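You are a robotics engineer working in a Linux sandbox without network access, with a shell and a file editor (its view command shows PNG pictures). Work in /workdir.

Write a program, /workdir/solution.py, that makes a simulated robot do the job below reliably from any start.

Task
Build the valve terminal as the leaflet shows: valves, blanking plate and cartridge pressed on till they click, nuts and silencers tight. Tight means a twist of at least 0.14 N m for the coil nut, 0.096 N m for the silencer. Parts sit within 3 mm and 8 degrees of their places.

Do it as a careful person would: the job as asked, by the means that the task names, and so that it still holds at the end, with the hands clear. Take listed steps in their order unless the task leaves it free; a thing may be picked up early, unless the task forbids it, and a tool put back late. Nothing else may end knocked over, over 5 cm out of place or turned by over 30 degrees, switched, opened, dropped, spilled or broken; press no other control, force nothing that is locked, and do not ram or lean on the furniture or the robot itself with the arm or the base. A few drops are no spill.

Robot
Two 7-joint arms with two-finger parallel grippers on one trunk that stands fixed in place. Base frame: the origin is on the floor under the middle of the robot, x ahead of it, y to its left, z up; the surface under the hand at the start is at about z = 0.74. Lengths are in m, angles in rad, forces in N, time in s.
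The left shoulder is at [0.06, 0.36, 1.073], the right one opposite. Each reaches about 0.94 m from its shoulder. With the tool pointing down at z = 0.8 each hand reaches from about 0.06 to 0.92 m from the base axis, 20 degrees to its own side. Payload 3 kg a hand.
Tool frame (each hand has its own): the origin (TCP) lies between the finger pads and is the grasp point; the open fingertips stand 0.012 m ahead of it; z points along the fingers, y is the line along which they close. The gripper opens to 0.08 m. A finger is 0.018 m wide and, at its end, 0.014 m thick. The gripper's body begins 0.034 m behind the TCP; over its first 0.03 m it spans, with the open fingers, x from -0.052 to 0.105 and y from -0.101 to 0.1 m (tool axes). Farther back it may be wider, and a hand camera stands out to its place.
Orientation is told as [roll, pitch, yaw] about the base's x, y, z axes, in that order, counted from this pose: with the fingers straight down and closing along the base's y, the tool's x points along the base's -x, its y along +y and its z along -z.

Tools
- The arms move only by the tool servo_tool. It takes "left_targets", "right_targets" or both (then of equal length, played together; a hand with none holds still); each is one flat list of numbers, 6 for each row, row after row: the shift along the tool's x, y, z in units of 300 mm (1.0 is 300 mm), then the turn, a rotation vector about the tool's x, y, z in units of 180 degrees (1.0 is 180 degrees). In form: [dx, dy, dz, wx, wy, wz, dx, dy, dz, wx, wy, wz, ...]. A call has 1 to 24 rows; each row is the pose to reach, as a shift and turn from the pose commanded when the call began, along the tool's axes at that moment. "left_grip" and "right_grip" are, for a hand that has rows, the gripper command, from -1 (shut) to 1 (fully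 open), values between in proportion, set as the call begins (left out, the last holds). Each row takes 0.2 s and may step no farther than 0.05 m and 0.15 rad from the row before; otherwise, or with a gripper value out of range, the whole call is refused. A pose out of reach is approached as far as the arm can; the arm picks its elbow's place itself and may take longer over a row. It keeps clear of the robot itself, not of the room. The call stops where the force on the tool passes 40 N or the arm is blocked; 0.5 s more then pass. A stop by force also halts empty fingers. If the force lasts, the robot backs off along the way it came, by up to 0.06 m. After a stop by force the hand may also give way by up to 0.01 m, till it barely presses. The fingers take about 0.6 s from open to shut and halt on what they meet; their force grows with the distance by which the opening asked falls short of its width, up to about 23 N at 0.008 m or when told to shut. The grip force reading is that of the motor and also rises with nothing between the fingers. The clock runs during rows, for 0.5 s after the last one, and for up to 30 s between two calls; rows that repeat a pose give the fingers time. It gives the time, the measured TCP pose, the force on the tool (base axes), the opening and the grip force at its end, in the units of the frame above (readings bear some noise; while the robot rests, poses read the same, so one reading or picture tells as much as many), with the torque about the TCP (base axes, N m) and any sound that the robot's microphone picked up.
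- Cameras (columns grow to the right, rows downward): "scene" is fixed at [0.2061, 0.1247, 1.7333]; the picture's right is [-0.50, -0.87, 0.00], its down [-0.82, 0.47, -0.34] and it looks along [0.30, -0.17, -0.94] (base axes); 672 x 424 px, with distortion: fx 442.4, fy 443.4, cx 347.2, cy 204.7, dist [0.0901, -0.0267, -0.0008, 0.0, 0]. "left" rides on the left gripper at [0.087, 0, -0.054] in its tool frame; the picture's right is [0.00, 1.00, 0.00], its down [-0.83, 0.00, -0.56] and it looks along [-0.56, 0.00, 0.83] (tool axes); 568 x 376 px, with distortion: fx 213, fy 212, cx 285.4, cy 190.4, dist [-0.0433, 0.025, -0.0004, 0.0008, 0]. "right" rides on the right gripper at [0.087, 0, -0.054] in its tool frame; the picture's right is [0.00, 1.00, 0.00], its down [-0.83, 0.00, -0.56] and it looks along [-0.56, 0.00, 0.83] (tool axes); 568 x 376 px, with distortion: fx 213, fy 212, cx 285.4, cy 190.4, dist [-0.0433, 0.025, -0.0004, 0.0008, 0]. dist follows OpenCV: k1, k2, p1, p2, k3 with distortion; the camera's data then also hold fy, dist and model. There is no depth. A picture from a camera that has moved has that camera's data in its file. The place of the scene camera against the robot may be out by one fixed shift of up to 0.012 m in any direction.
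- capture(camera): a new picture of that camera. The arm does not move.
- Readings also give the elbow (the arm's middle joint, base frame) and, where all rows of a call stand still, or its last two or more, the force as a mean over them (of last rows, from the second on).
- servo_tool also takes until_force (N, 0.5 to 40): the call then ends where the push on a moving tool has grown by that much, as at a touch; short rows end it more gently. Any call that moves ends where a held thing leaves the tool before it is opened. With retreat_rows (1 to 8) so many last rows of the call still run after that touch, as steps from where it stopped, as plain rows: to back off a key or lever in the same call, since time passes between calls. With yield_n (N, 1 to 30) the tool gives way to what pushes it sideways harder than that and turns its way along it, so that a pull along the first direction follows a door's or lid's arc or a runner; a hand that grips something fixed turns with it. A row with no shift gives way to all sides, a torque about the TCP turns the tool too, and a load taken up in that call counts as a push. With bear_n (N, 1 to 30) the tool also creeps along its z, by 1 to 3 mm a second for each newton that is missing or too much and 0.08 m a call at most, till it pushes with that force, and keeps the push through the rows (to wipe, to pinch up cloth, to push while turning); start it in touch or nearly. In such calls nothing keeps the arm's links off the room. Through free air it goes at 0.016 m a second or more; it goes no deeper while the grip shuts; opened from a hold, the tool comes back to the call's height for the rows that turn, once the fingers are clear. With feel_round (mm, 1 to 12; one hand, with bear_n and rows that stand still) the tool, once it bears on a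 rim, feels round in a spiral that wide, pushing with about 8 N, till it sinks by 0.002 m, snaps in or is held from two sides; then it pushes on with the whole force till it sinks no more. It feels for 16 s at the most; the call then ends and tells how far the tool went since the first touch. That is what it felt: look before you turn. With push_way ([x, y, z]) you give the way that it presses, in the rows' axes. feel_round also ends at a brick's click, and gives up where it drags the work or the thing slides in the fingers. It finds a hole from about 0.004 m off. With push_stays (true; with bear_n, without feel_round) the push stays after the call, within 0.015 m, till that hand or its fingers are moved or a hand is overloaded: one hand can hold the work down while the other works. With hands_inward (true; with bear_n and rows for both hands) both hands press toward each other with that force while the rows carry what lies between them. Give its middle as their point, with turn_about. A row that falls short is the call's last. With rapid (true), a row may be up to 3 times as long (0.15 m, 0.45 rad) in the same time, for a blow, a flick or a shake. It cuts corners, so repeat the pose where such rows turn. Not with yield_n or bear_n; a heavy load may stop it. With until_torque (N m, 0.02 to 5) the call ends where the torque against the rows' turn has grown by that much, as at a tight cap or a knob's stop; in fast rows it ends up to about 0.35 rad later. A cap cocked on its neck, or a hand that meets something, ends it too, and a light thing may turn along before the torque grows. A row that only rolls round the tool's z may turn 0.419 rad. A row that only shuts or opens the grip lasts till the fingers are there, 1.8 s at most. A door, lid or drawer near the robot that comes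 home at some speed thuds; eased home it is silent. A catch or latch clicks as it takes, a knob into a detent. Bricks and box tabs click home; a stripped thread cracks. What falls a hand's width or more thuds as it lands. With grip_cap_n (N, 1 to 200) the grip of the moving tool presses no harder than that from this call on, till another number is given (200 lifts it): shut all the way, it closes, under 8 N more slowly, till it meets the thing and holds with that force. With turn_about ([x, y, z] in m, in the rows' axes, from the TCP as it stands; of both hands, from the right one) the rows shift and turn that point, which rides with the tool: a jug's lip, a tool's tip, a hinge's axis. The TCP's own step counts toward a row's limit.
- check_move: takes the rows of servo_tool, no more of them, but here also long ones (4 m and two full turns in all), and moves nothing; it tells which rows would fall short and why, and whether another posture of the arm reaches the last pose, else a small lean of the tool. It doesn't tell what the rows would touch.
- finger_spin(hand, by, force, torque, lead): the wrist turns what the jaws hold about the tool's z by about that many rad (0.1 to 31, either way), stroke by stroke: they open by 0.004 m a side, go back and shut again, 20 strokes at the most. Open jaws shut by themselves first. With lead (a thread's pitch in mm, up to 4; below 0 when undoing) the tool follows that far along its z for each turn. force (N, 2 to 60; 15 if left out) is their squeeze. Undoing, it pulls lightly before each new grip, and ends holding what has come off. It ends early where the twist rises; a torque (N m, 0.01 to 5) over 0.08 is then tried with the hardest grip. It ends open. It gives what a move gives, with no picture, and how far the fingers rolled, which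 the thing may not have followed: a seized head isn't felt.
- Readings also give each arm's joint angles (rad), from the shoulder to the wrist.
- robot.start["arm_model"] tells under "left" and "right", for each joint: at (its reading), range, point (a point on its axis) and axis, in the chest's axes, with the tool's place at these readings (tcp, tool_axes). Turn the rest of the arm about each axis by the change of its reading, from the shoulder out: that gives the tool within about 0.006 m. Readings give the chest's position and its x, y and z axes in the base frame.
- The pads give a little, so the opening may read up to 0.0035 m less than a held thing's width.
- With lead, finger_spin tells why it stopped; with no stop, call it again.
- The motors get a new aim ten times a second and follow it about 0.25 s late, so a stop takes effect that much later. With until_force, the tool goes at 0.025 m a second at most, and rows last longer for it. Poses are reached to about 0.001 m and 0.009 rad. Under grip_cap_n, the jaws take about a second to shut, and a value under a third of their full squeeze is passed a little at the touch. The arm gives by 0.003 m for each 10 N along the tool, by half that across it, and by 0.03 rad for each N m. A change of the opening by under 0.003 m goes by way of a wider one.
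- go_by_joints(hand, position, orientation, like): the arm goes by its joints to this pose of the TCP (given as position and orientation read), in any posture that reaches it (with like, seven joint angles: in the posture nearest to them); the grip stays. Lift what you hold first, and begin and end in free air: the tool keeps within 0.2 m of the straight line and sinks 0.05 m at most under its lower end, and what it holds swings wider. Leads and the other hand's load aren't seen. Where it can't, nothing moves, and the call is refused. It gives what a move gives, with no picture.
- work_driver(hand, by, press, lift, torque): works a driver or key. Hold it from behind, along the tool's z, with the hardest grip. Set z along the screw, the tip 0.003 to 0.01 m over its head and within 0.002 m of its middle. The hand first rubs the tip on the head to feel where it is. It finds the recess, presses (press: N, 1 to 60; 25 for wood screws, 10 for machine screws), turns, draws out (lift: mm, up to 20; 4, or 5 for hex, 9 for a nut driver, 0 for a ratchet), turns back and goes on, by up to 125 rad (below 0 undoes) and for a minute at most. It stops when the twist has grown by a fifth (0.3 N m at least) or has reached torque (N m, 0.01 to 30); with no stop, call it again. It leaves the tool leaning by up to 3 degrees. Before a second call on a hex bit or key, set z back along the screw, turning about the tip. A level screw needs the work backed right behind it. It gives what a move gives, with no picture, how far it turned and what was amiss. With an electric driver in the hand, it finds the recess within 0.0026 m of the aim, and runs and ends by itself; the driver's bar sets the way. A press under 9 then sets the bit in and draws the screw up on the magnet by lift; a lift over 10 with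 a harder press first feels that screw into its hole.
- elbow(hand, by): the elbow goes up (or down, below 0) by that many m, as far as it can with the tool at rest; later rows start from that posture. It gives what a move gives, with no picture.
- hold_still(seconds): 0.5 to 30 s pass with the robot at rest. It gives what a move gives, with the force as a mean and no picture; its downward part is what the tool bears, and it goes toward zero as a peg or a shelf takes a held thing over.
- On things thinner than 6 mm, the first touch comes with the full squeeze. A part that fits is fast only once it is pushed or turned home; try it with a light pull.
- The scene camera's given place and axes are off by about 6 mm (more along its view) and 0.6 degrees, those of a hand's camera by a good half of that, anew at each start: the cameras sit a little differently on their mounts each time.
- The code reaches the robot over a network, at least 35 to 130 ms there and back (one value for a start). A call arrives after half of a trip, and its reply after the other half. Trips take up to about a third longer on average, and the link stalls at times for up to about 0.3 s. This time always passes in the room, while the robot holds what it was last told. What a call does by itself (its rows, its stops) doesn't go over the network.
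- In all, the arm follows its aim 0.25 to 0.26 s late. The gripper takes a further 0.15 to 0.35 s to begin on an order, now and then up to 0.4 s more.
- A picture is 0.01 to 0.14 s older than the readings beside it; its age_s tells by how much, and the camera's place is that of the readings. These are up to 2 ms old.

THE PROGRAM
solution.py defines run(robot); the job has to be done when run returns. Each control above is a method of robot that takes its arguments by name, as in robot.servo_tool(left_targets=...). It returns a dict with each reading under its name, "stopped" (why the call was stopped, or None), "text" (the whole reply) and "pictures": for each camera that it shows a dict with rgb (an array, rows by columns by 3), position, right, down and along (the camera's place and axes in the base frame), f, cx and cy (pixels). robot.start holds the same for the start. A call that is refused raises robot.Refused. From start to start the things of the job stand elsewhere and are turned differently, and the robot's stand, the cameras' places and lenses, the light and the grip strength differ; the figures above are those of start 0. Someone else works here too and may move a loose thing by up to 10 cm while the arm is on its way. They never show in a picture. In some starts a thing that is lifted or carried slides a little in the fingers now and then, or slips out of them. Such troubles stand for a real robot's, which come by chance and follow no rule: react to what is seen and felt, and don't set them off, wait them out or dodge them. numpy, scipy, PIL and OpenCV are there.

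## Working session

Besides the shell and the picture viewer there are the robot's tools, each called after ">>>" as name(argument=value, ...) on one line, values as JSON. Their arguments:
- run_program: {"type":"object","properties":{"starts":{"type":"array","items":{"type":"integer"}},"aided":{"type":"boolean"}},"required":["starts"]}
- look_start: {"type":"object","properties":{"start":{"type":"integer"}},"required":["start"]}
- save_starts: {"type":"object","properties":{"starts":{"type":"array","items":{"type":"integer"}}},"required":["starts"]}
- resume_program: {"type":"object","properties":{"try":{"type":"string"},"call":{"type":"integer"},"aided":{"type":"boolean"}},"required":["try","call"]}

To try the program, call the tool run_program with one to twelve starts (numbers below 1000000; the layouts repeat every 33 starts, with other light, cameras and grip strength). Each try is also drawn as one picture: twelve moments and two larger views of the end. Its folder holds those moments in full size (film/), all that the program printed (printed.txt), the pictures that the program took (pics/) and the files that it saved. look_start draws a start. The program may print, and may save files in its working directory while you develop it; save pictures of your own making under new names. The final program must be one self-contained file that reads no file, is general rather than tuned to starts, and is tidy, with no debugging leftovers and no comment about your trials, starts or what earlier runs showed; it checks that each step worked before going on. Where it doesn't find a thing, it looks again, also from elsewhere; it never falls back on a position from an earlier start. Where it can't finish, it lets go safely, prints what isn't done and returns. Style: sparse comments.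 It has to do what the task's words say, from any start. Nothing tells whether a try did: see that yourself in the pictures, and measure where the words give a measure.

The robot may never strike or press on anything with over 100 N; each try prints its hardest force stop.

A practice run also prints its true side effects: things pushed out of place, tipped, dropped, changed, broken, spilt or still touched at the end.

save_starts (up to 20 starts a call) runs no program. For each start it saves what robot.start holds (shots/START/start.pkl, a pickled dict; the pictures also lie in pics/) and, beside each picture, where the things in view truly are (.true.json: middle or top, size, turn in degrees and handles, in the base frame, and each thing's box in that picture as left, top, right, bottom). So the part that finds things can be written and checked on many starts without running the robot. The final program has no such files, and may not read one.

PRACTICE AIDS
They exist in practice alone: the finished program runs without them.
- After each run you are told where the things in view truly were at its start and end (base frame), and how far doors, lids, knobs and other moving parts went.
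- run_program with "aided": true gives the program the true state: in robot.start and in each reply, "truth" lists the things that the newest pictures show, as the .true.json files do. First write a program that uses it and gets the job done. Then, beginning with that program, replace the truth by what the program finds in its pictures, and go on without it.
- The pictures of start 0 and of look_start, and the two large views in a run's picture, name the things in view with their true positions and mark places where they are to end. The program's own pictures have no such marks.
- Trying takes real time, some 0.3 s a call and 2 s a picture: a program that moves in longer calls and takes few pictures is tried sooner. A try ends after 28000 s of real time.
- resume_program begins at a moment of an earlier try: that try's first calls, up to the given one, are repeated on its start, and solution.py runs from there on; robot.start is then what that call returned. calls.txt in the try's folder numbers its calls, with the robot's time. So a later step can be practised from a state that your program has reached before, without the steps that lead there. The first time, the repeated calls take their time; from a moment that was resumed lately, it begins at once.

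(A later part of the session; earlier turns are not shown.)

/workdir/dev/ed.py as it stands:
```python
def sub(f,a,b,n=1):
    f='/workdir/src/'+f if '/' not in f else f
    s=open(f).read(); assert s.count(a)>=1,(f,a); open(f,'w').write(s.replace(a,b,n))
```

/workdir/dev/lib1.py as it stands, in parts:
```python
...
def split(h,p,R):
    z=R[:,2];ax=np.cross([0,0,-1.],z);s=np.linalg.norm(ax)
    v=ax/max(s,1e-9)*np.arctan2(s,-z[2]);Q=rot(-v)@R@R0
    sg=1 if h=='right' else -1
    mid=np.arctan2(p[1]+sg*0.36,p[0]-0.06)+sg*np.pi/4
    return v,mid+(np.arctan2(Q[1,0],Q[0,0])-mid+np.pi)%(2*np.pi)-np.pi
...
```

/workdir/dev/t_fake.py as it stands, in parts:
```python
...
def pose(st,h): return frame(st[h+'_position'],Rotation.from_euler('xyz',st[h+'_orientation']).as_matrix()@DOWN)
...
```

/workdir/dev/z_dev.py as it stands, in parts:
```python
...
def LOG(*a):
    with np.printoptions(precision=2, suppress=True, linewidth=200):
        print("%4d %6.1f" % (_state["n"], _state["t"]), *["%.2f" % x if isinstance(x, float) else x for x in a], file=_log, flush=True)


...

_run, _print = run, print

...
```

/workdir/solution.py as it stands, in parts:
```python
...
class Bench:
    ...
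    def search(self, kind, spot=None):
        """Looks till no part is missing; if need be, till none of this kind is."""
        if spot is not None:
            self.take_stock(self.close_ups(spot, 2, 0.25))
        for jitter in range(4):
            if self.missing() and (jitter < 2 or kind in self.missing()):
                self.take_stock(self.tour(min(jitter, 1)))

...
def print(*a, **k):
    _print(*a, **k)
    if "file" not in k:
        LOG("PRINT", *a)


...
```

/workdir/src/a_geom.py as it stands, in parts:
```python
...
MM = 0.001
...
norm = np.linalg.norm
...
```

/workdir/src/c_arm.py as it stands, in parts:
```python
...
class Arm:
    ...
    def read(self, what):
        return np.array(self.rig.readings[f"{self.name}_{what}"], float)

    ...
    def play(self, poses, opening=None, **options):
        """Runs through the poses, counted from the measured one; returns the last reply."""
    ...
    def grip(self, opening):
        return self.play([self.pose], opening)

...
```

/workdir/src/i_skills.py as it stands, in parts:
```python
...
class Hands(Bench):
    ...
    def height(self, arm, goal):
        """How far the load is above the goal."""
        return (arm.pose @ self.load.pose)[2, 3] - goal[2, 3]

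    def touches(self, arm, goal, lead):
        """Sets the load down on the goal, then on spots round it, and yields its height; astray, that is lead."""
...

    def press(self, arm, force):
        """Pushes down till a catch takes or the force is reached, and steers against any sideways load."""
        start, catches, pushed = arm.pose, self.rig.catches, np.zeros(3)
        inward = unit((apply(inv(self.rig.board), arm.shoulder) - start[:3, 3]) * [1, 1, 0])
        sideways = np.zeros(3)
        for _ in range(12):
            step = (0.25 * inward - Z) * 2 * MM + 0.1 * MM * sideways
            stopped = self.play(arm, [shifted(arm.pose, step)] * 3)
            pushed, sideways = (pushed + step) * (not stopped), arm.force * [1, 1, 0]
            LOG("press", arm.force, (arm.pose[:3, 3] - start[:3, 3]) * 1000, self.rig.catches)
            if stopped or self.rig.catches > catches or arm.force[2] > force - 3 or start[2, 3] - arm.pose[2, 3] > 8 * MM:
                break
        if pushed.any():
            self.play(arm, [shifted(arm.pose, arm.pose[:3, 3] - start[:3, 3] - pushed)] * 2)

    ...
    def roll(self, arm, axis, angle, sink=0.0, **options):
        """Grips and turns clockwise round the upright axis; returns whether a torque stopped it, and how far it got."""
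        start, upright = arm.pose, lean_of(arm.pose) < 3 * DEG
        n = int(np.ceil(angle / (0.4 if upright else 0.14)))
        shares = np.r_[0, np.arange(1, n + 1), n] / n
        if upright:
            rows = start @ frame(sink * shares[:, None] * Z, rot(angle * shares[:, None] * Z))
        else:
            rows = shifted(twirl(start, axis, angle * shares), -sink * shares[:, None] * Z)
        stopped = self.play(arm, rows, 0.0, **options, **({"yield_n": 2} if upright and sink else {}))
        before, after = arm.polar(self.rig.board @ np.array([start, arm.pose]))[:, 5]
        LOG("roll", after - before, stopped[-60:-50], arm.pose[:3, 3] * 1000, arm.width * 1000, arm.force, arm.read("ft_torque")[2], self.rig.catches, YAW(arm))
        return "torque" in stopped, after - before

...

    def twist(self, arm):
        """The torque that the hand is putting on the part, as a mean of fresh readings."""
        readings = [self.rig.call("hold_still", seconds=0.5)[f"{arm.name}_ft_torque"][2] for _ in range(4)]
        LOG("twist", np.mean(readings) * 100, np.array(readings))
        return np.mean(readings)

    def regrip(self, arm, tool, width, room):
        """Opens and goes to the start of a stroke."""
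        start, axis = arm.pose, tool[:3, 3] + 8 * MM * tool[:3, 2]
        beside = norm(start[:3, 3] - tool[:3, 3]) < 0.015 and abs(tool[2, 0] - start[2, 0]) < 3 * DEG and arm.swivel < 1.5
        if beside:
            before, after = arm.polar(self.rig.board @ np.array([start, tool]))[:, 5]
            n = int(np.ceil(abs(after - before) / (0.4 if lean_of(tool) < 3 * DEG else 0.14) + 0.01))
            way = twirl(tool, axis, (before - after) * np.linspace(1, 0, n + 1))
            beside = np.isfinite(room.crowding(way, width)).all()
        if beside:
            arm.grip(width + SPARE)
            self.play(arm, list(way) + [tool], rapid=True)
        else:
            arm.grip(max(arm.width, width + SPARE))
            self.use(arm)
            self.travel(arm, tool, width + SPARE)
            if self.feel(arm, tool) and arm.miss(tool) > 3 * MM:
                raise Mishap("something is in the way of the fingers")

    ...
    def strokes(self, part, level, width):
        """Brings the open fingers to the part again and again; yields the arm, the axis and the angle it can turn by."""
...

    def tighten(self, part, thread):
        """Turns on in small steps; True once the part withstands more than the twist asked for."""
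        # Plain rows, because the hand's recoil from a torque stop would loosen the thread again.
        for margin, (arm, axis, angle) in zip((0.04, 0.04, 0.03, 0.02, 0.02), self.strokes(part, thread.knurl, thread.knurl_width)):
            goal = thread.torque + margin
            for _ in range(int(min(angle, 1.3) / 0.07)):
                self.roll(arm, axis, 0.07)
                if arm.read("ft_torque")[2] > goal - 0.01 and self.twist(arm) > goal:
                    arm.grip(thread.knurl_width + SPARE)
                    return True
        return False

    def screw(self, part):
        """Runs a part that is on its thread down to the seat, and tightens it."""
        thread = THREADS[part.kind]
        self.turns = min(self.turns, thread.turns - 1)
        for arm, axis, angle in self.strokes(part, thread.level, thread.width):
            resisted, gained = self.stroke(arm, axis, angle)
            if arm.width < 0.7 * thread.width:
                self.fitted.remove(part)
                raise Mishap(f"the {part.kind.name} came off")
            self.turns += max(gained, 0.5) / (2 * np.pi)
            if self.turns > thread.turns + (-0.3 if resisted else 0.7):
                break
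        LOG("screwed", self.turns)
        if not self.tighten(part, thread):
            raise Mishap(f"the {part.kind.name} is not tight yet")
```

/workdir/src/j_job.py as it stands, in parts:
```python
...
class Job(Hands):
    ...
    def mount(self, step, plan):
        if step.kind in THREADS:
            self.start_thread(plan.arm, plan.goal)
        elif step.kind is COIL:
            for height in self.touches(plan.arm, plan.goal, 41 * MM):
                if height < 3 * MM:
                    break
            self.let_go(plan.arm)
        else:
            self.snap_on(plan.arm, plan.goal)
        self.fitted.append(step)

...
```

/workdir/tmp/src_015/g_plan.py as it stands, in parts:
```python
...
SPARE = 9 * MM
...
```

```bash
cd /workdir && for s in 9 17 18; do echo == $s; grep -B44 "did not go on" runs/016_start$s/log.txt | grep -v hover | cut -c1-160 | head -14; grep -A12 "did not go on" runs/016_start$s/log.txt | cut -c1-160; done
```

```text
== 9
 143  269.3 down -1.60
 144  270.5 plan coil None 0 left 1.71 [-134.73  -20.72   15.91] 0.00 0.00 [28. 75. 62.]
 145  276.7 berth right [-0.19  0.06  0.    1.8   0.    1.28 -0.19]
 151  287.5 grip 25.20 25.70 21.20 [-0.   -0.23  0.23]
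 153  290.4 load coil 0.41 1.15 [-0.07 -0.34  0.43 -1.11  0.01  1.22] true-believed [ 1.5  0.2 -0.7] yaw 0/0 tilt 0/0
 159  296.9 touch [ 0.9  -0.52 40.83] [-0.5 -0.  -0.4]
 160  296.9 load coil 0.33 1.27 [-0.01  0.2  -0.04  0.4  -1.37 -0.32] true-believed [ 1.1  0.1 -0.5] yaw 0/-0 tilt 0/0
 166  303.6 touch [-0.51 -0.38 40.2 ] [-1.   0.4 -1.7]
 167  303.6 load coil 0.40 1.23 [ 0.06 -0.15 -1.13 -0.68 -0.07  1.01] true-believed [0.4 0.1 0.4] yaw 0/-0 tilt 0/0
 173  310.4 touch [-1.75 -1.03 39.11] [ 0.9  0.3 -1.1]
 174  310.4 load coil 0.38 1.23 [-0.02  0.15  1.03  0.22 -1.74  0.12] true-believed [0.9 0.6 0.1] yaw 0/-0 tilt 0/0
 176  313.2 touch [ 0.49 -0.23 40.79] [ 0.  -0.5 -0.2]
 177  313.2 load coil 0.38 1.29 [-0.03 -0.07 -0.11 -0.37 -1.78  0.62] true-believed [ 1.6 -0.1 -0.4] yaw 0/0 tilt 0/0
 183  319.9 touch [ 1.14 -0.51 40.83] [-0.5  0.8  0.5]
 237  375.1 PRINT Mishap: the coil did not go on.
 240  380.3 load coil 0.48 0.95 [-0.09  0.02  0.01 -0.   -1.18  0.18] true-believed [ 1.2 -0.5 -0.4] yaw 0/0 tilt 1/0
 241  385.3 down 0.51
 243  388.0 plan coil None 0 left 1.32 [-87.16 190.78  15.92] 0.00 0.00 [28. 75. 62.]
 249  396.8 grip 25.20 25.80 21.40 [0.02 0.3  0.12]
 251  399.4 load coil 0.41 1.17 [-0.04 -0.18  0.77 -0.79 -0.33  1.06] true-believed [1.  0.7 0.6] yaw 1/0 tilt 0/0
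 256  404.9 hover [0. 0. 0.] [ 0.78  0.55 45.54]
 257  406.0 touch [ 0.64 -0.35 40.04] [-0.8 -0.7 -0.1]
 258  406.0 load coil 0.40 1.24 [-0.02  0.01 -0.44 -0.11 -1.04  0.23] true-believed [ 1.3 -0.2 -0.1] yaw 0/-0 tilt 0/0
 263  411.6 hover [-1.  0.  0.] [-0.82 -0.12 45.99]
 264  413.8 touch [-0.67  0.15 18.19] [-0.5  0.2 -1.2]
 265  413.8 load coil 0.45 1.00 [ 0.03 -0.16 -1.34 -0.59  0.52  0.73] true-believed [0.5 0.6 0.2] yaw 0/0 tilt 0/0
 270  419.4 hover [-0.31 -0.95  0.  ] [-0.64 -1.26 44.45]
== 17
 103  214.7 heard: snap
 103  214.7 touch [-0.33  0.54  0.7 ] [ 0.7 -1.  -2. ]
 104  215.8 plan coil None 0 right 0.82 [-137.37 -230.04   15.8 ] 0.00 0.00 [28. 75. 62.]
 110  226.1 grip 25.20 25.60 35.40 [-0.28 -0.2   0.25]
 112  229.9 load coil 0.30 1.10 [ 0.02 -0.19 -0.65 -0.57 -1.    0.69] true-believed [1.5 0.1 1.2] yaw 0/-0 tilt 1/0
 115  233.9 touch [-0.28 -0.27 39.38] [-0.2 -0.  -0.8]
 116  233.9 load coil 0.33 1.27 [ 0.01  0.18 -0.09  0.49 -0.09 -0.67] true-believed [1.  0.  1.4] yaw 0/-0 tilt 0/0
 122  240.8 touch [-0.09 -0.16 38.6 ] [ 0.  -0.5 -1.4]
 123  240.8 load coil 0.30 1.18 [ 0.06 -0.13 -0.05 -0.11 -0.13  0.42] true-believed [0.7 0.2 0.9] yaw 0/-0 tilt 0/0
 129  247.9 touch [-0.2  -0.27 38.38] [-2.9 -0.9 -2. ]
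 130  247.9 load coil 0.28 1.30 [ 0.01  0.21  1.01  0.54  0.02 -0.63] true-believed [0.8 0.3 0.2] yaw 0/-0 tilt 0/0
 136  255.4 touch [-0.35  0.01 30.35] [-0.2  0.5 -0.4]
 137  255.4 load coil 0.28 1.28 [ 0.13  0.06 -1.05  0.09  0.03 -0.19] true-believed [ 0.9 -0.3  1.3] yaw 0/-0 tilt 0/0
 143  262.3 touch [ 0.13  0.8  38.81] [ 0.2 -0.7 -0.8]
 192  312.0 PRINT Mishap: the coil did not go on.
 195  317.6 load coil 0.44 0.90 [ 0.15 -0.26  1.44 -0.71 -0.1   0.81] true-believed [-0.3 -0.7 -0.8] yaw 0/0 tilt 0/0
 196  322.6 down 0.86
 198  325.0 plan coil None 0 right 0.85 [-221.62  -68.19    7.8 ] 0.00 0.00 [28. 75. 62.]
 204  335.6 grip 25.20 25.70 35.50 [-0.01 -0.15  0.35]
 206  338.8 load coil 0.46 0.32 [ 0.04 -0.25  0.54  0.52 -0.05 -0.47] true-believed [ 0.3  0.  -0.2] yaw 0/0 tilt 0/0
 208  341.4 hover [0. 0. 0.] [ 0.12 -0.26 44.88]
 209  344.3 touch [-0.67  0.08  0.58] [ 0.9  0.2 -1.4]
 210  345.5 plan coil None 0 right 1.45 [-189.8     4.95   15.8 ] 0.00 0.00 [28. 25. 62.]
 216  355.6 grip 45.20 45.60 34.90 [-0.2   0.03  0.12]
 218  358.4 load coil 0.32 0.63 [ 0.2   0.17 -0.15 -0.42  0.02  0.32] true-believed [-0.5  0.6 -0.4] yaw -1/0 tilt 0/0
 223  364.0 hover [0. 0. 0.] [-0.9   0.35 44.83]
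 224  366.4 touch [-0.7  -0.67 13.72] [-0.4 -0.2 -1.1]
== 18
 151  292.1 load coil 0.32 0.49 [ 0.01  0.19  2.44  0.33 -0.19 -0.57] true-believed [ 1.4 -0.2 -2.5] yaw -1/-1 tilt 5/0
 152  297.1 down 4.28
 153  298.3 plan coil None 0 left 2.00 [-136.35  119.08   15.93] 0.00 0.00 [28. 25. 62.]
 160  309.7 grip 45.20 46.00 30.40 [ 0.01 -0.09  0.13]
 162  312.4 load coil 0.42 0.59 [ 0.5   0.17 -0.01  0.09  0.48  0.02] true-believed [-0.1 -0.5 -0.1] yaw 2/-0 tilt 0/0
 168  320.0 touch [ 0.74  0.24 30.67] [-0.8 -0.1 -0.5]
 169  320.0 load coil 0.38 0.27 [-0.05 -0.07  0.34 -0.56  0.64 -0.07] true-believed [-0.3 -0.5 -0.5] yaw 1/-0 tilt 1/1
 172  324.4 touch [-0.26 -0.06 30.94] [ 0.7  0.7 -1.6]
 173  324.4 load coil 0.44 0.35 [ 0.23  0.07 -0.12 -0.87  1.22  0.13] true-believed [-0.  -0.4 -0.3] yaw 2/0 tilt 0/0
 179  331.8 touch [ 0.58 -0.85 31.63] [-0.2  0.1  0.3]
 180  331.8 load coil 0.46 0.34 [-0.2  -0.08 -0.16  0.39 -0.26 -0.49] true-believed [ 0.1 -0.4  0.1] yaw 2/0 tilt 0/0
 186  338.7 touch [ 1.16 -0.44 39.89] [-0.5  0.5 -1.1]
 187  338.7 load coil 0.41 0.53 [-0.06 -0.1  -0.04  0.07 -0.65 -0.79] true-believed [-0.5 -0.1 -0.3] yaw 2/0 tilt 0/0
 189  342.1 touch [ 0.92  0.84 31.56] [-0.1 -0.5 -1.4]
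 238  393.7 PRINT Mishap: the coil did not go on.
 241  399.3 load coil 0.46 0.59 [ 0.09  0.04  0.03  0.21  0.23 -0.87] true-believed [-0.2 -0.3 -0.3] yaw 1/-0 tilt 0/0
 242  404.3 down 0.34
 244  406.6 plan coil None 0 left 2.10 [-124.32   48.95   15.92] 0.00 0.00 [28. 25. 62.]
 250  416.2 grip 45.20 45.80 30.90 [-0.11  0.11  0.34]
 252  418.8 load coil 0.43 0.52 [ 0.36  0.    0.79  0.34 -0.08 -1.57] true-believed [-0.1 -0.8 -0.3] yaw 1/0 tilt 0/0
 254  421.4 hover [0. 0. 0.] [-0.11 -0.24 44.58]
 255  422.9 touch [ 0.22  0.09 31.28] [-0.7  0.9 -1.1]
 256  422.9 load coil 0.42 0.33 [-0.01 -0.08 -0.39  0.51 -0.22 -1.62] true-believed [-0.5 -0.5 -0.2] yaw 1/-0 tilt 0/0
 261  428.6 hover [-1.  0.  0.] [-1.04  0.56 44.5 ]
 262  431.7 touch [-0.4   0.7   1.01] [-0.8  0.3  0.5]
 263  433.1 plan coil 2.04 0 left 6.40 [-227.94   15.92    4.13] 92.40 45.00 [-135.     55.4     4.31]
 269  445.0 grip 45.20 46.40 30.60 [0.08 0.25 0.33]
```

```bash
cd /workdir && cat src/b_kit.py | sed -n 1,172p
```

```text
# ---------------------------------------------------------------- the kit, in mm from the manifold's middle

CAMERA = frame([0.087, 0, -0.054], np.transpose([Y, unit(np.array([-0.83, 0, -0.56])), unit(np.array([-0.56, 0, 0.83]))]))
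TABLE_Z = 0.74
BOARD_X, BOARD_Y, BOARD_THICKNESS = (-200, 130), (-280, 280), 8
TOP = 38
STATIONS = (75, 25, -25, -75)
PORTS = ((-33, 62), (-33, 0), (-33, -62))
SOCKETS = ((60, 165), (60, -165), (-20, -165))
PRINTED_BOXES = [(x, y, 24.7) for x in (-25, -125) for y in (165, 230)] + [(-30, -230, 32.7), (-130, -165, 32.7), (-130, -230, 32.7)]
PRINTED_RINGS = ((-140, 90), (-140, 35), (-140, -20))

MANIFOLD = Shape([box((-50, 50), (-104, 104), (0, TOP)), box((-58, 58), (-122, 122), (0, 14))], 5 * MM)
FIXTURES = ([turned([(0, 10.5), (8, 10.5)], at=at) for at in SOCKETS]
            + [box((x * a, x * 65), (y * b, y * 129), (0, 9)) for x in (-1, 1) for y in (-1, 1) for a, b in ((45, 122), (58, 109))]
            + [turned([(TOP, radius), (TOP + 7, radius)], at=(x, y)) for y in STATIONS for x, radius in ((11, 4), (33, 5.5))])


def off_board(P):
    """How far points lie beyond each of the board's four sides."""
    low, high = np.transpose([BOARD_X, BOARD_Y]) * MM
    return np.concatenate([low - P[..., :2], P[..., :2] - high], -1)


def loop(corners, step):
    corners = np.array(corners, float) * MM
    return [(p, unit(b - a)) for a, b in zip(corners, np.roll(corners, -1, 0)) for p in along(a, b, step * MM)]


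def rectangle(xs, ys, z, step):
    return loop([(xs[0], ys[0], z), (xs[1], ys[0], z), (xs[1], ys[1], z), (xs[0], ys[1], z)], step)


def circle(x, y, z, radius):
    return [(np.array([x + radius * np.cos(a), y + radius * np.sin(a), z]) * MM, np.array([-np.sin(a), np.cos(a), 0]))
            for a in np.arange(14) * 2 * np.pi / 14]


PRINT = np.array(sum([rectangle((x - half, x + half), (y - 15.7, y + 15.7), 0, 6) for x, y, half in PRINTED_BOXES]
                     + [circle(x, y, 0, 13.7) for x, y in PRINTED_RINGS], []))
RIMS = np.array(sum([circle(x, y, TOP, 5.4) for x, y in PORTS], rectangle((-50, 50), (-104, 104), TOP, 4)))


def board_outline(eye):
    P, tangents = np.concatenate([PRINT, RIMS]).transpose(1, 0, 2)
    seen = ~MANIFOLD.hides(eye, P)
    return P[seen], tangents[seen], (np.arange(len(P)) < len(PRINT))[seen]


# Colours against the board's: log brightness facing up and facing sideways, red-green, green-blue; then their spreads.
PAINTS = {
    "red": (0.09, -0.69, 0.87, 0.05, 0.22, 0.40, 0.20, 0.05),
    "yellow": (0.40, -0.39, 0.26, 0.64, 0.20, 0.36, 0.06, 0.14),
    "green": (0.00, -0.73, -0.50, 0.44, 0.20, 0.32, 0.14, 0.10),
    "blue": (0.38, -0.45, -0.27, -0.43, 0.18, 0.38, 0.09, 0.10),
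    "brass": (-0.06, -0.78, 0.26, 0.47, 0.30, 0.45, 0.08, 0.17),
    "bronze": (0.36, -0.10, 0.30, 0.39, 0.18, 0.22, 0.05, 0.07),
    "white": (0.90, 0.35, 0.03, 0.03, 0.20, 0.38, 0.06, 0.06),
    "steel": (0.70, -0.30, 0.03, 0.03, 0.28, 0.50, 0.04, 0.05),
    "mirror": (0.40, 0.00, 0.03, 0.04, 0.40, 0.40, 0.20, 0.20),
    "grey": (0.52, -0.28, 0.02, 0.01, 0.22, 0.35, 0.04, 0.04),
    "black": (-0.20, -1.13, 0.02, 0.02, 0.24, 0.47, 0.045, 0.055),
    "hole": (-1.80, -1.80, 0.00, 0.00, 0.90, 0.90, 0.06, 0.08),
    "bore": (-0.35, -0.35, 0.01, 0.01, 0.45, 0.45, 0.04, 0.04),
    "amber": (0.60, 0.20, 0.16, 0.25, 0.30, 0.40, 0.06, 0.09),
    "label": (0.60, 0.10, 0.02, 0.01, 0.45, 0.45, 0.04, 0.04),
}
EMPHASIS = {"hole": 2.5, "bore": 2.5, "amber": 8}


class Kind:
    """A sort of part. Its origin is the middle of its foot; its first solid is the one that catches the eye."""

    def __init__(self, name, clarity, solids, round_=False):
        self.name, self.clarity, self.shape, self.round = name, clarity, Shape(solids), round_
        body = solids[0].corners
        self.core, self.girth = body.mean(0), max(np.ptp(body, axis=0).min() / 2, 8 * MM)
        self.paints = np.array([PAINTS[solid.paint] for solid in solids], np.float32)
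        self.emphasis = np.array([EMPHASIS.get(solid.paint, 1) for solid in solids])
        area = np.sum(self.shape.skin(0.02)[2])
        self.coarse, self.fine = self.shape.skin(np.sqrt(area / 70)), self.shape.skin(np.sqrt(area / 400))
        self.points = np.vstack([self.shape.edge[:, 0], self.fine[0]])
        self.marks = np.vstack([self.shape.corners[::2 if round_ else 1], self.coarse[0]])

    def outline(self, eye):
        P, tangents = self.shape.outline(eye)
        return P, tangents, np.zeros(len(P), bool)

    def apart(self, A, B):
        """How far two poses of this kind of part are from each other."""
        ends = self.core + 0.02 * np.array([Z, -Z] if self.round else [Z, -Z, X])
        return norm(apply(A, ends) - apply(B, ends), axis=-1).max(-1)


def valve(paint):
    return Kind(f"{paint} valve", 2.0, [
        box((-21.7, 21.7), (-12.7, 12.7), (0, 23.6), paint), box((-21.8, -10.6), (-11, 11), (23, 30.6), "white"),
        turned([(23, 4.5), (55, 4.5)], "mirror", (6, 0), 12), turned([(55, 4), (65, 4)], "white", (6, 0), 12)])


VALVES = [valve(paint) for paint in ("red", "yellow", "green")]
PLATE = Kind("blanking plate", 2.2, [box((-21.7, 21.7), (-12.7, 12.7), (0, 15.6), "blue"), box((-21, -11), (-11, 11), (15, 16.8), "white")])
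COIL = Kind("coil", 1.5, [box((-15.5, 15.5), (-12.6, 12.6), (0, 31.6), "black"), box((15, 29.7), (-10.2, 10.2), (2, 23.8), "grey"),
                     turned([(-0.1, 5), (31.8, 5)], "hole", sides=12), box((-15.7, -15), (-9.5, 9.5), (17, 26), "label"),
                     turned([(23, 1.6), (24.6, 1.6)], "amber", (23, 0), 6)])
NUT = Kind("coil nut", 1.7, [turned([(0, 10.6), (12, 10.6)], "steel"), turned([(-0.1, 4.3), (12.1, 4.3)], "bore", sides=12)], True)
CARTRIDGE = Kind("cartridge", 2.2, [turned([(27.2, 7.4), (30.6, 7.4)], "blue"), turned([(8, 7.8), (27.2, 7.8)], "black"),
                                    turned([(0, 5), (8, 5)], "black", sides=12), turned([(30, 2.8), (30.7, 2.8)], "hole", sides=12)], True)
SILENCER = Kind("silencer", 2.7, [turned([(7.6, 9.3), (21, 9.3)], "brass"), turned([(21, 8), (36.5, 6.5)], "bronze"),
                             turned([(0, 5), (7.6, 5)], "brass", sides=12)], True)
STOCK = {**dict.fromkeys(VALVES, 1), PLATE: 1, SILENCER: 2, COIL: 3, CARTRIDGE: 1, NUT: 3}


class Part:
    def __init__(self, kind, pose):
        self.kind, self.pose = kind, pose
        self.doubts, self.failures, self.vetted = 0, [], False
        if kind.round:
            axis = pose[:3, 2] * (-1 if kind is NUT and pose[2, 2] < 0 else 1)
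            R = rot(np.arctan2(axis[1], axis[0]) * Z) @ rot(np.arccos(np.clip(axis[2], -1, 1)) * Y)
            self.pose = frame(self.centre - R @ kind.core, R)

    @property
    def centre(self):
        return apply(self.pose, self.kind.core)

    @property
    def bodies(self):
        return [apply(self.pose, solid.corners) for solid in self.kind.shape.solids]


class Relief:
    """A map of how high things stand on and round the board, in 1 mm cells."""

    CORNER = np.array([-0.45, -0.55])

    def __init__(self, parts=()):
        self.map = np.full((1100, 850), -BOARD_THICKNESS * MM, np.float32)
        for solid in [box(BOARD_X, BOARD_Y, (-1, 0))] + MANIFOLD.solids[::-1] + FIXTURES:
            hull = cv2.convexHull(np.round(self.cell(solid.corners) * 8).astype(np.int32))
            cv2.fillConvexPoly(self.map, hull, solid.corners[:, 2].max(), shift=3)
        for part in parts:
            self.heap(apply(part.pose, part.kind.points))

    def cell(self, P):
        return (P[..., :2] - self.CORNER) / MM

    def heap(self, P):
        low = np.clip(self.cell(P).min(0).astype(int) - 4, 0, None)
        window = self.map[low[1]:low[1] + 100, low[0]:low[0] + 100]
        u, v = np.clip(np.round(self.cell(P) - low).astype(int), 0, np.array(window.shape[::-1]) - 1).T
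        patch = np.full_like(window, -1)
        np.maximum.at(patch, (v, u), P[:, 2])
        np.maximum(window, cv2.morphologyEx(patch, cv2.MORPH_CLOSE, np.ones((7, 7))), out=window)

    def height(self, P):
        return lookup(self.map, self.cell(P))

    def drop(self, kind, poses):
        """The poses raised or lowered till the part touches."""
        P = apply(poses, kind.marks)
        return frame((self.height(P) - P[..., 2]).max(-1)[..., None] * Z) @ poses

    def slope(self, kind, poses):
        """The turn that lays each pose along the ground beneath it."""
        P = apply(poses, kind.marks)
        h, xy = self.height(P), P[..., :2] - P[..., :2].mean(-2, keepdims=True)
        h = np.minimum(h - h.min(-1, keepdims=True), 14 * MM)
        rise = (np.linalg.pinv(xy) @ h[..., None])[..., 0]
        return np.cross(np.c_[rise, np.zeros(len(P))], Z)
```

```bash
cd /workdir && grep -l feel_round runs/*/solution.py dev/*.py 2>/dev/null | head; grep -l bear_n runs/*/solution.py | head -30; cat > dev/t_coil.py <<'EOF'
import sys,re,glob
for run in sys.argv[1:]:
    line=None
    for l in open(f'/workdir/runs/{run}/log.txt'):
        w=l.split()
        if len(w)<4: continue
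        if w[2]=='plan':
            if line: print(line)
            line=None
            if w[3]=='coil' and w[4]=='None':
                m=re.search(r'\] ([\d.]+) ([\d.]+) \[',l); line=f'{run[:3]}_{run[9:]:3s} {w[6]:5s} lean {m[2]:5s}'; first=True
        elif line and w[2]=='grip': line+=' w%s f%s'%(w[3][:2],w[5][:2])
        elif line and w[2]=='load' and first:
            first=False; line+=' '+l[l.index('true-believed')+14:].strip()+' :'
        elif line and w[2]=='touch': line+=' %d'%round(float(re.search(r'\[([^\]]*)\]',l)[1].split()[2]))
        elif line and w[2]=='PRINT': line+=' !'+' '.join(w[4:8])
EOF
python3 dev/t_coil.py $(ls runs | grep -E '^01[56]')
```

```text
runs/007_start25/solution.py
runs/008_start58/solution.py
runs/009_start58/solution.py
runs/010_start58/solution.py
runs/011_start124/solution.py
runs/011_start157/solution.py
runs/011_start91/solution.py
runs/012_start190/solution.py
runs/012_start223/solution.py
runs/012_start256/solution.py
runs/012_start289/solution.py
runs/012_start322/solution.py
runs/012_start355/solution.py
runs/012_start388/solution.py
runs/012_start421/solution.py
runs/012_start454/solution.py
runs/012_start487/solution.py
015_1   left  lean 0.00  w25 f28 [ 0.7  0.2 -0.6] yaw 0/0 tilt 0/0 : 31 -1
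015_1   right lean 7.50  w25 f28 [-0.1  0.5  0.5] yaw 0/-0 tilt 0/0 : 30 1
015_1   right lean 0.00  w45 f29 [ 0.5  0.2 -0.1] yaw -2/-0 tilt 0/0 : 1
015_14  left  lean 0.00  w25 f23 [0.2 0.3 0.1] yaw -1/-0 tilt 0/0 : 29 0
015_14  right lean 7.50  w45 f23 [-0.2  0.4 -0.4] yaw -2/-1 tilt 0/0 : 31 0
015_14  right lean 0.00  w25 f23 [-1.2  0.6 -1.5] yaw 0/-0 tilt 0/1 : 1
015_18  right lean 0.00  w25 f31 !the right hand did [-0.1  0.3 -0.1] yaw -3/-3 tilt 0/0 :
015_18  right lean 0.00  w25 f30 !the right hand did [ 1.  -0.1  0.4] yaw -1/-1 tilt 0/0 :
015_18  right lean 0.00  w25 f30 !the right hand did [ 0.7 -0.3  0.3] yaw 0/-0 tilt 1/1 :
015_18  right lean 0.00  w25 f30 [ 0.7 -0.2  0.9] yaw 0/-0 tilt 0/0 : 41 41 42 42 42 42 42 42 41 42 42 41 42 !the coil did not
015_18  right lean 0.00  w25 f30 !the right hand did [ 0.8 -0.1  0.4] yaw 0/-1 tilt 0/0 :
015_18  right lean 0.00  w25 f30 !the right hand did [-0.1  0.1 -0.6] yaw 0/-1 tilt 0/0 :
015_18  right lean 0.00  w25 f31 [ 1.6 -0.5 -0.1] yaw 0/0 tilt 1/0 : 41 41 41 41 41 41 41 41 41 41 41 41 41 !the coil did not
015_23  right lean 0.00  w25 f27 [0.8 0.4 0.5] yaw 0/-1 tilt 1/0 : 0
015_23  right lean 7.50  w45 f26 [-0.4 -0.7  0.8] yaw 0/0 tilt 0/0 : 1
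015_23  right lean 0.00  w45 f27 [-0.6 -0.6 -0.1] yaw -1/-0 tilt 0/0 : 0
015_25  right lean 0.00  w25 f28 [ 1.5 -1.   0. ] yaw -1/-0 tilt 0/0 : 31 1
015_25  right lean 0.00  w45 f28 [-0.5 -0.4 -1.4] yaw 0/-0 tilt 0/0 : 2
015_25  left  lean 0.00  w45 f28 [-0.7 -0.5  0.1] yaw 1/0 tilt 0/0 : 1
015_3   right lean 0.00  w25 f24 [ 0.2 -0.   0.5] yaw 0/-0 tilt 0/0 : 30 0
015_3   right lean 7.50  w25 f24 [-0.7  0.2 -1.3] yaw 0/-0 tilt 0/0 : 8 3
015_3   left  lean 0.00  w45 f24 [-0.7  0.2 -2.2] yaw 1/-0 tilt 0/0 : 2
015_4   right lean 0.00  w25 f36 [ 0.6  0.1 -0.1] yaw 0/0 tilt 0/0 : 31 30 31 31 41 31 1
015_4   right lean 0.00  w45 f36 [-0.9  0.2 -0. ] yaw -1/0 tilt 0/0 : 1
015_4   right lean 15.00 w45 f35 [-0.3 -0.3  0.5] yaw 0/-0 tilt 0/0 : 0
015_5   right lean 0.00  w25 f31 [ 1.5  0.  -0.5] yaw 0/0 tilt 0/0 : 42 0
015_5   right lean 7.50  w25 f31 [-1.   0.3 -0.9] yaw 0/0 tilt 0/0 : 41 41 36 32 1
015_5   right lean 0.00  w45 f31 [ 0.1 -0.1 -0.6] yaw 0/-0 tilt 0/0 : 32 32 32 40 32 32 30 36 42 41 32 1
015_6   right lean 0.00  w25 f22 [1.2 0.5 0.6] yaw 0/0 tilt 0/0 : 40 -1
015_6   right lean 0.00  w45 f21 [ 0.   0.3 -1. ] yaw -1/1 tilt 0/0 : 1
015_6   right lean 0.00  w45 f22 [ 0.6  0.4 -1.6] yaw -2/0 tilt 0/1 : 1
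015_7   right lean 0.00  w25 f32 [ 1.3 -0.1  0.4] yaw 0/0 tilt 1/0 : 29 0
015_7   right lean 0.00  w45 f33 [-0.7 -0.3  0.8] yaw 0/-0 tilt 0/0 : 0
015_7   right lean 0.00  w45 f33 [-0.1  0.9 -0.3] yaw -2/-0 tilt 0/0 : 41 16 1
015_8   left  lean 7.50  w25 f32 [ 0.4 -0.2 -0.1] yaw 0/0 tilt 0/0 : 31 1
015_8   left  lean 15.00 w25 f32 [ 1.2  0.  -1.1] yaw 0/0 tilt 0/0 : 30 12 38 40 31 25 1
015_8   right lean 15.00 w25 f32 [0.7 0.7 1.3] yaw 0/-0 tilt 1/0 : 30 0
016_10  right lean 0.00  w25 f34 [ 0.3 -0.5 -0.8] yaw 0/-1 tilt 0/0 : 31 1
016_10  right lean 0.00  w45 f34 [ 0.2 -0.4 -1.1] yaw -1/0 tilt 0/0 : 1
016_10  right lean 0.00  w45 f34 [ 0.2 -0.7 -0.4] yaw 1/0 tilt 0/0 : 1
016_11  right lean 0.00  w25 f23 [1.1 0.4 1.2] yaw 0/-0 tilt 0/0 : 39 7 30 40 39 0
016_11  right lean 0.00  w45 f23 [-0.1  0.4  0. ] yaw -2/-0 tilt 1/0 : 1
016_11  right lean 0.00  w45 f22 [ 0.2 -0.5  0.4] yaw 1/-0 tilt 0/0 : 30 15 31 31 31 31 40 32 2
016_12  left  lean 0.00  w25 f37 [ 0.9 -0.6  1.5] yaw 0/-0 tilt 0/0 : 30 30 30 39 39 30 0
016_12  right lean 7.50  w25 f37 [ 0.5 -0.3  0.9] yaw 0/-0 tilt 0/0 : 30 30 39 30 39 -1
016_12  right lean 7.50  w25 f38 [-0.4 -0.6  1.3] yaw 0/0 tilt 1/0 : 0
016_13  right lean 0.00  w25 f21 [ 0.5 -0.2 -0.3] yaw 0/0 tilt 0/0 : 30 1
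016_13  right lean 0.00  w45 f21 [ 0.1 -0.3 -0. ] yaw -1/-0 tilt 0/0 : 1
016_13  right lean 0.00  w45 f20 !the coil slipped out
016_13  right lean 0.00  w45 f20 [-0.7  1.1  0.5] yaw -1/-0 tilt 0/0 : 1
016_15  right lean 0.00  w25 f29 [ 0.6  0.1 -0.1] yaw 0/0 tilt 2/0 : 1
016_15  right lean 7.50  w45 f28 [-0.4 -1.4 -0.1] yaw 0/0 tilt 0/0 : 0
016_15  right lean 7.50  w25 f29 [-0.1 -0.3  0.5] yaw 1/0 tilt 4/0 : 9 7 6 8 9 8 41 31 11 10 30 39 41 !the coil did not
016_15  right lean 0.00  w45 f29 [-0.9 -0.2  0.3] yaw 0/0 tilt 0/0 : 1
016_16  right lean 0.00  w25 f40 [ 0.3 -0.4 -0.3] yaw -1/-0 tilt 1/0 : 4 1
016_16  right lean 0.00  w45 f40 [-0.7  0.7 -0.4] yaw -1/0 tilt 0/0 : 8 32 32 8 40 1
016_16  right lean 0.00  w45 f40 [ 0.  -1.3  1. ] yaw 1/0 tilt 0/0 : 30 18 2
016_17  right lean 0.00  w25 f35 [1.5 0.1 1.2] yaw 0/-0 tilt 1/0 : 39 39 38 30 39 31 13 31 40 40 41 31 40 !the coil did not
016_17  right lean 0.00  w25 f35 [ 0.3  0.  -0.2] yaw 0/0 tilt 0/0 : 1
016_17  right lean 0.00  w45 f34 [-0.5  0.6 -0.4] yaw -1/0 tilt 0/0 : 14 1
016_17  right lean 0.00  w45 f34 [-0.3  0.4 -0.1] yaw -1/-0 tilt 0/0 : 1
016_18  right lean 0.00  w25 f31 [-0.8 -0.3 -1. ] yaw 0/-0 tilt 0/0 : 4 2
016_18  left  lean 0.00  w45 f30 [-0.1 -0.5 -0.1] yaw 2/-0 tilt 0/0 : 31 31 32 40 32 7 7 40 40 40 41 40 20 !the coil did not
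016_18  left  lean 0.00  w45 f30 [-0.1 -0.8 -0.3] yaw 1/0 tilt 0/0 : 31 1
016_18  right lean 0.00 
016_18  right lean 0.00  w45 f31 [-0.   0.9 -0.5] yaw -1/-0 tilt 0/0 : 1
016_19  right lean 0.00  w25 f44 !the coil slipped out
016_19  right lean 0.00  w25 f44 !the coil slipped out
016_19  right lean 0.00  w25 f43 [0.6 0.  1.2] yaw 0/-0 tilt 0/0 : 0
016_19  right lean 0.00  w45 f44 [-1.   0.1  0.2] yaw -1/-0 tilt 1/0 : 1
016_19  right lean 0.00  w45 f43 !the coil slipped out
016_19  right lean 0.00  w45 f44 [-0.2 -0.3 -0.3] yaw 2/0 tilt 0/0 : 7 0
016_20  right lean 0.00  w25 f41 [-0.2 -0.1  0.1] yaw 0/0 tilt 0/0 : 40 25 22 40 31 31 31 31 41 31 41 40 1
016_20  right lean 0.00  w45 f41 [-0.3 -0.9 -0.4] yaw 0/0 tilt 0/0 : 1
016_20  right lean 0.00  w45 f41 !the coil slipped out
016_20  right lean 0.00  w45 f41 [-0.3 -0.5 -0.2] yaw 1/-0 tilt 1/0 : 31 8 2
016_22  right lean 0.00  w25 f33 [ 0.5 -0.6  1. ] yaw 0/-0 tilt 0/1 : 30 0
016_22  right lean 7.50  w45 f33 [-0.  -1.8 -0.9] yaw 1/0 tilt 0/0 : 32 1
016_22  right lean 0.00  w45 f34 [-0.8  0.5 -0.5] yaw -1/-0 tilt 0/0 : 1
016_9   left  lean 0.00  w25 f21 [ 1.5  0.2 -0.7] yaw 0/0 tilt 0/0 : 41 40 39 41 41 30 9 10 42 42 40 40 19 !the coil did not
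016_9   left  lean 0.00  w25 f21 [1.  0.7 0.6] yaw 1/0 tilt 0/0 : 40 18 40 30 0
016_9   left  lean 0.00  w45 f21 [-0.4  0.1 -0.8] yaw 0/-0 tilt 1/0 : 1
016_9   right lean 0.00  w45 f21 [ 0.4  0.3 -1.4] yaw 1/0 tilt 0/0 : 1
```

```bash
cd /workdir && cat > solution.py <<'EOF'
import numpy as np
def coil(r,h):
    p=np.array(r[h+'_position'])
    ts=[t for t in r.get('truth') or [] if t['name']=='solenoid coil']
    t=min(ts,key=lambda t:np.linalg.norm(np.array(t['centre'])-p),default=None)
    return t and (t['centre'],t['yaw'],t['tilt'])
def run(robot):
    s=robot.start
    h='left' if s.get('left_width',1)<0.06 and s.get('left_finger_force',0)>10 else 'right'
    print(h,s[h+'_position'],coil(s,h))
    for k in range(3):
        r=robot.servo_tool(**{h+'_targets':[0.0]*12},bear_n=6,feel_round=3)
        print(r['text'][:900]); print('COIL',coil(r,h))
        r=robot.capture(camera=h); c=coil(r,h); print('COIL',c)
        if c and c[0][2]<0.829: break
EOF
grep -n "" runs/016_start17/calls.txt | sed -n 113,118p | cut -c1-150
```

```text
113:113 231.7 s servo_tool
114:114 232.7 s servo_tool
115:115 233.9 s servo_tool
116:116 233.9 s capture
117:117 235.7 s servo_tool
118:118 236.7 s servo_tool
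```

>>> resume_program(try="016_start17", call=115, aided=true)

```text
start 17: the program crashed; ended at 250 s after 2 calls; force stops 0; side effects: terminal red is still touched; picture: runs/017_start17/film.png
truly, at the start (base frame, m): solenoid coil middle [0.37, -0.165, 0.756], turned -169.0 degrees; solenoid coil middle [0.401, -0.078, 0.764], turned -2.0 degrees; solenoid coil middle [0.458, -0.326, 0.764], turned -142.0 degrees; red valve middle [0.708, 0.01, 0.781], turned 21.0 degrees; yellow valve middle [0.429, 0.098, 0.781], turned -90.0 degrees; green valve middle [0.398, 0.157, 0.781], turned -141.0 degrees; coil nut middle [0.377, 0.055, 0.746], turned -138.0 degrees; coil nut middle [0.449, -0.176, 0.754], turned -60.0 degrees; coil nut middle [0.46, -0.264, 0.754], turned -111.0 degrees; blanking plate middle [0.641, 0.124, 0.756], turned -32.0 degrees; silencer middle [0.707, -0.067, 0.766], turned 133.0 degrees; silencer middle [0.676, -0.282, 0.766], turned -136.0 degrees; supply cartridge middle [0.548, -0.258, 0.763], turned 123.0 degrees; folded lab shirt middle [0.555, -0.544, 0.769], turned -89.0 degrees; folded lab shirt middle [0.572, -0.539, 0.749], turned -91.0 degrees; lab shirt middle [0.507, 0.391, 0.79]
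truly, at the end (base frame, m): solenoid coil middle [0.37, -0.165, 0.756], turned -169.0 degrees; solenoid coil middle [0.401, -0.078, 0.764], turned -2.0 degrees; red valve middle [0.613, -0.015, 0.819], turned -90.0 degrees; yellow valve middle [0.613, -0.065, 0.819], turned -90.0 degrees; green valve middle [0.613, -0.115, 0.82], turned -90.0 degrees; coil nut middle [0.377, 0.055, 0.746], turned -138.0 degrees; coil nut middle [0.449, -0.176, 0.754], turned -61.0 degrees; blanking plate middle [0.695, -0.16, 0.756], turned -88.0 degrees; silencer middle [0.465, -0.029, 0.766], turned 149.0 degrees; silencer middle [0.676, -0.282, 0.766], turned -136.0 degrees; supply cartridge middle [0.548, -0.258, 0.763], turned 122.0 degrees; valve manifold middle [0.591, -0.09, 0.77], turned -90.0 degrees; valve kit board middle [0.556, -0.09, 0.748], turned -90.0 degrees; valve kit leaflet middle [0.857, -0.092, 0.873], turned -91.0 degrees; lab shirt middle [0.727, 0.391, 0.79]; lab shirt middle [0.507, 0.391, 0.79]
right [0.618, -0.0152, 0.8646] ([0.401, -0.078, 0.764], -2.0, 0)
time_s: 249.7
left_position: [0.6367, 0.3925, 1.1483]
left_orientation: [0.005, 0.0, 0.011]
left_wrist_force: [-0.2, 0.0, -0.6]
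left_mean force: [-0.01, -0.02, -0.05]
left_ft_torque: [0.01, 0.01, 0.01]
left_width: 0.0522
left_finger_force: 0.0
left_joint angles: [-0.353, 0.052, 0.305, 1.808, -0.023, 1.285, -0.031]
left_elbow: [0.1596, 0.3705, 1.3849]
right_position: [0.6137, -0.0071, 0.8634]
right_orientation: [0.0, -0.002, -0.021]
right_wrist_force: [-0.8, 2.7, 6.1]
right_mean force: [-0.25, -0.24, 6.06]
right_ft_torque: [0.02, -0.06, 0.01]
right_width: 0.0001
right_finger_force: 27.3
right_joint angles: [0.412, 0.593, 0.171, 1.791, -0.14, 0.766, 0.675]
right_elbow: [0.2784, -0.2502, 1.2922]
right joints allow a turn about the tool's z of: [1.92, -4.712]
the right tool went since the first touch: [-0.0048, 0.0078, -0.0009]
chest position: [-0.0001, -0.0001, 1.0731]
chest axes: [[1.0, 0.
COIL ([0.401, -0.078, 0.764], -2.0, 0)
Traceback (most recent call last):
  File "solution.py", line 14, in run
    r=robot.capture(camera=h); c=coil(r,h); print('COIL',c)
                                 ~~~~^^^^^
  File "solution.py", line 3, in coil
    p=np.array(r[h+'_position'])
               ~^^^^^^^^^^^^^^^
KeyError: 'right_position'
```

```bash
cd /workdir && for s in 19 20 13; do echo == $s; grep -B4 -A1 "slipped" runs/016_start$s/log.txt | cut -c1-200; done; grep -c slipped runs/01[56]*/log.txt | grep -v ":0"
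```

```text
== 19
 140  286.4 touch [-0.2   0.44  1.24] [  5.42   1.28 -11.89]
 141  288.4 plan coil None 0 right 1.27 [-145.36 -146.87   15.8 ] 0.00 0.00 [28. 75. 62.]
 147  299.0 grip 25.20 25.80 44.30 [-0.1   0.05  0.02]
 148  301.1 STOP stopped in row 8 (right hand): the held thing left the tool; the commanded pose is now the measured one
 148  301.1 PRINT Mishap: the coil slipped out of the fingers.
 153  306.9 plan coil None 0 right 1.23 [-145.79 -209.43   15.8 ] 0.00 0.00 [28. 75. 62.]
 158  322.7 grip 25.20 25.70 44.00 [-0.   -0.33  0.04]
 159  324.8 STOP stopped in row 8 (right hand): the held thing left the tool; the commanded pose is now the measured one
 159  324.8 PRINT Mishap: the coil slipped out of the fingers.
 175  354.8 berth right [ 0.08  0.07 -0.56  1.8   0.04  1.28 -0.49]
--
 253  517.6 down -2.15
 254  518.8 plan coil None 0 right 1.87 [-128.58 -135.07   15.83] 0.00 0.00 [ 28. -25.  62.]
 260  531.4 grip 45.20 45.70 43.70 [-0.03 -0.08 -0.06]
 261  533.5 STOP stopped in row 7 (right hand): the held thing left the tool; the commanded pose is now the measured one
 261  533.5 PRINT Mishap: the coil slipped out of the fingers.
 277  561.3 berth right [-0.19  0.06 -0.28  1.8   0.01  1.28 -0.47]
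== 20
 203  340.5 touch [0.55 0.98 0.53] [-0.7  1.4  1.2]
 204  341.8 plan coil 1.62 0 right 0.93 [-216.19 -163.27   11.8 ] 14.13 7.50 [-135.  -190.     0.1]
 210  353.2 grip 25.20 25.90 40.70 [-0.22 -0.51  0.11]
 211  355.2 STOP stopped in row 8 (right hand): the held thing left the tool; the commanded pose is now the measured one
 211  355.2 PRINT Mishap: the coil slipped out of the fingers.
 216  362.2 plan coil 20 0 right 11.19 [-233.54 -196.45    4.69] 94.13 90.00 [-135.86 -184.26   15.79]
--
 277  487.1 down -1.25
 278  488.5 plan coil None 0 right 1.62 [-135.19 -222.64   15.84] 0.00 0.00 [ 28. -25.  62.]
 284  500.9 grip 45.20 45.80 41.00 [-0.04 -0.2   0.16]
 285  502.8 STOP stopped in row 7 (right hand): the held thing left the tool; the commanded pose is now the measured one
 285  502.8 PRINT Mishap: the coil slipped out of the fingers.
 290  509.0 plan coil None 0 right 1.61 [-142.89 -220.11   15.8 ] 0.00 0.00 [ 28. -25.  62.]
== 13
  49  136.8 down 1.30
  50  137.8 plan red valve 0.54 0 left 0.80 [-206.95   67.37   10.03] 16.11 7.50 [-135.   80.    0.]
  56  153.1 grip 9.00 8.80 21.00 [-0.14 -0.35 -0.06]
  57  157.7 STOP stopped in row 20 (left hand): the held thing left the tool; the commanded pose is now the measured one
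  57  157.7 PRINT Mishap: the red valve slipped out of the fingers.
  62  164.9 plan silencer 20 0 right 8.88 [-133.11  -12.49   11.14] 103.61 105.00 [-111.83  -14.44   14.88]
--
  85  223.4 press [0.25 0.2  8.51] [-0.1  0.5 -1.1] 1
  87  225.5 plan yellow valve None 0 left 1.45 [ 97.   101.14  11.8 ] 0.00 0.00 [22. 25. 38.]
  93  233.6 grip 9.00 8.70 20.80 [-0.12  0.15  0.02]
  94  235.5 STOP stopped in row 7 (left hand): the held thing left the tool; the commanded pose is now the measured one
  94  235.5 PRINT Mishap: the yellow valve slipped out of the fingers.
  99  241.6 plan yellow valve None 0 left 1.45 [95.12 90.13 11.8 ] 0.00 0.00 [22. 25. 38.]
--
 120  277.7 plan green valve 0.67 0 left 0.86 [-206.95  126.32    9.95] 16.27 7.50 [-125.   70.    0.]
 126  292.6 grip 9.00 8.70 20.60 [-0.01  0.19 -0.09]
 128  296.8 load green valve 0.55 1.22 [ -0.16   0.04  -1.81   0.65   1.25 -25.31] true-believed [1.1 0.4 2.2] yaw 0/-1 tilt 0/0
 129  300.4 STOP stopped in row 12 (left hand): the held thing left the tool; the commanded pose is now the measured one
 129  300.4 PRINT Mishap: the green valve slipped out of the fingers.
 135  308.1 plan green valve None 0 left 0.67 [-120.34   71.38   11.8 ] 0.00 0.00 [ 22. -25.  38.]
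--
 209  440.9 touch [0.3  0.48 0.92] [-0.1 -1.1  0. ]
 210  442.0 plan coil None 0 right 2.03 [-154.01 -209.38   15.8 ] 0.00 0.00 [ 28. -25.  62.]
 216  453.9 grip 45.20 46.10 20.90 [-0.03 -0.01  0.28]
 217  455.9 STOP stopped in row 7 (right hand): the held thing left the tool; the commanded pose is now the measured one
 217  455.9 PRINT Mishap: the coil slipped out of the fingers.
 222  461.8 plan coil None 0 right 2.03 [-152.55 -207.49   15.8 ] 0.00 0.00 [ 28. -25.  62.]
--
2737 3653.0 plan silencer 0.61 0 left 5.56 [-124.59  -19.87    8.65] 86.01 60.00 [-136.     30.      0.34]
2742 3665.7 grip 18.60 18.10 21.10 [0.12 0.25 0.4 ]
2743 3668.6 STOP stopped in row 11 (left hand): the held thing left the tool; the commanded pose is now the measured one
2743 3668.6 heard: thud
2743 3668.6 PRINT Mishap: the silencer slipped out of the fingers.
2748 3677.3 plan silencer 20 0 left 9.72 [-120.32   -2.88   19.27] 132.87 97.50 [-135.11  -20.11    9.33]
runs/015_start3/log.txt:2
runs/015_start5/log.txt:2
runs/016_start13/log.txt:5
runs/016_start15/log.txt:3
runs/016_start19/log.txt:3
runs/016_start20/log.txt:2
runs/016_start9/log.txt:1
```

```bash
cd /workdir && cp -r src tmp/src_016 && cat dev/ed.py && python3 - <<'EOF'
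exec(open('dev/ed.py').read())
f='src/i_skills.py'
import inspect
print(inspect.getsource(sub) if False else '')
EOF
```

```text
def sub(f,a,b,n=1):
    f='/workdir/src/'+f if '/' not in f else f
    s=open(f).read(); assert s.count(a)>=1,(f,a); open(f,'w').write(s.replace(a,b,n))
```

```bash
cd /workdir && python3 - <<'EOF'
exec(open('dev/ed.py').read())
f='i_skills.py'
sub(f,'''        shares = np.r_[0, np.arange(1, n + 1), n] / n
''','''        shares = np.arange(n + 1) / n
''')
s=open('src/'+f).read()
a=s.index('    def twist(self, arm):'); b=s.index('    def regrip(self')
s=s[:a]+s[b:]
a=s.index('    def tighten(self, part, thread):'); b=s.index('    def screw(self, part):')
s=s[:a]+'''    def tighten(self, part, thread):
        """Turns on in small steps; True once the part has withstood more than the twist asked for."""
        twists = []
        for arm, axis, angle in self.strokes(part, thread.knurl, thread.knurl_width):
            for _ in range(int(min(angle, 1.3) / 0.09)):
                # Plain rows, because the hand's recoil from a torque stop would loosen the thread again.
                self.roll(arm, axis, 0.09)
                twists = sorted(twists + [arm.read("ft_torque")[2]])
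                tight = len(twists) > 6 and twists[-3] > thread.torque + np.interp(len(twists), (12, 40), (0.06, 0.005))
                if tight or len(twists) > 55:
                    LOG("tight", tight, len(twists), np.array(twists[-5:]))
                    arm.grip(thread.knurl_width + SPARE)
                    return tight

'''+s[b:]
open('src/'+f,'w').write(s)
sub(f,'''        LOG("screwed", self.turns)
''','''        LOG("screwed", self.turns)
        arm.grip(thread.width + SPARE)
''')
sub(f,'''    def press(self, arm, force):''','''    def sink(self, arm, goal):
        """Feels round with the load till it slides down to the goal; True if it got there."""
        for _ in range(3):
            if self.height(arm, goal) > 3 * MM:
                stopped = self.play(arm, [arm.pose] * 2, bear_n=5, feel_round=2, push_way=(-arm.pose[2, :3]).tolist())
                LOG("sink", ((arm.pose @ self.load.pose)[:3, 3] - goal[:3, 3]) * 1000, arm.force, stopped)
        return self.height(arm, goal) <= 3 * MM

    def press(self, arm, force):''')
sub('j_job.py','''            for height in self.touches(plan.arm, plan.goal, 41 * MM):
                if height < 3 * MM:
                    break
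''','''            for _ in self.touches(plan.arm, plan.goal, 41 * MM):
                if self.sink(plan.arm, plan.goal):
                    break
''')
EOF
dev/build.sh && sed -i 's/^_run, _print = run, print/LEAFLET[:] = LEAFLET[:7]\n_run, _print = run, print/' solution.py && timeout 300 python3 dev/t_fake.py | tail -3
```

```text
1867 solution.py
prod silencer -3.00 -3.00 0.00 5
The valve terminal is built.
469 calls 58.471692327
```

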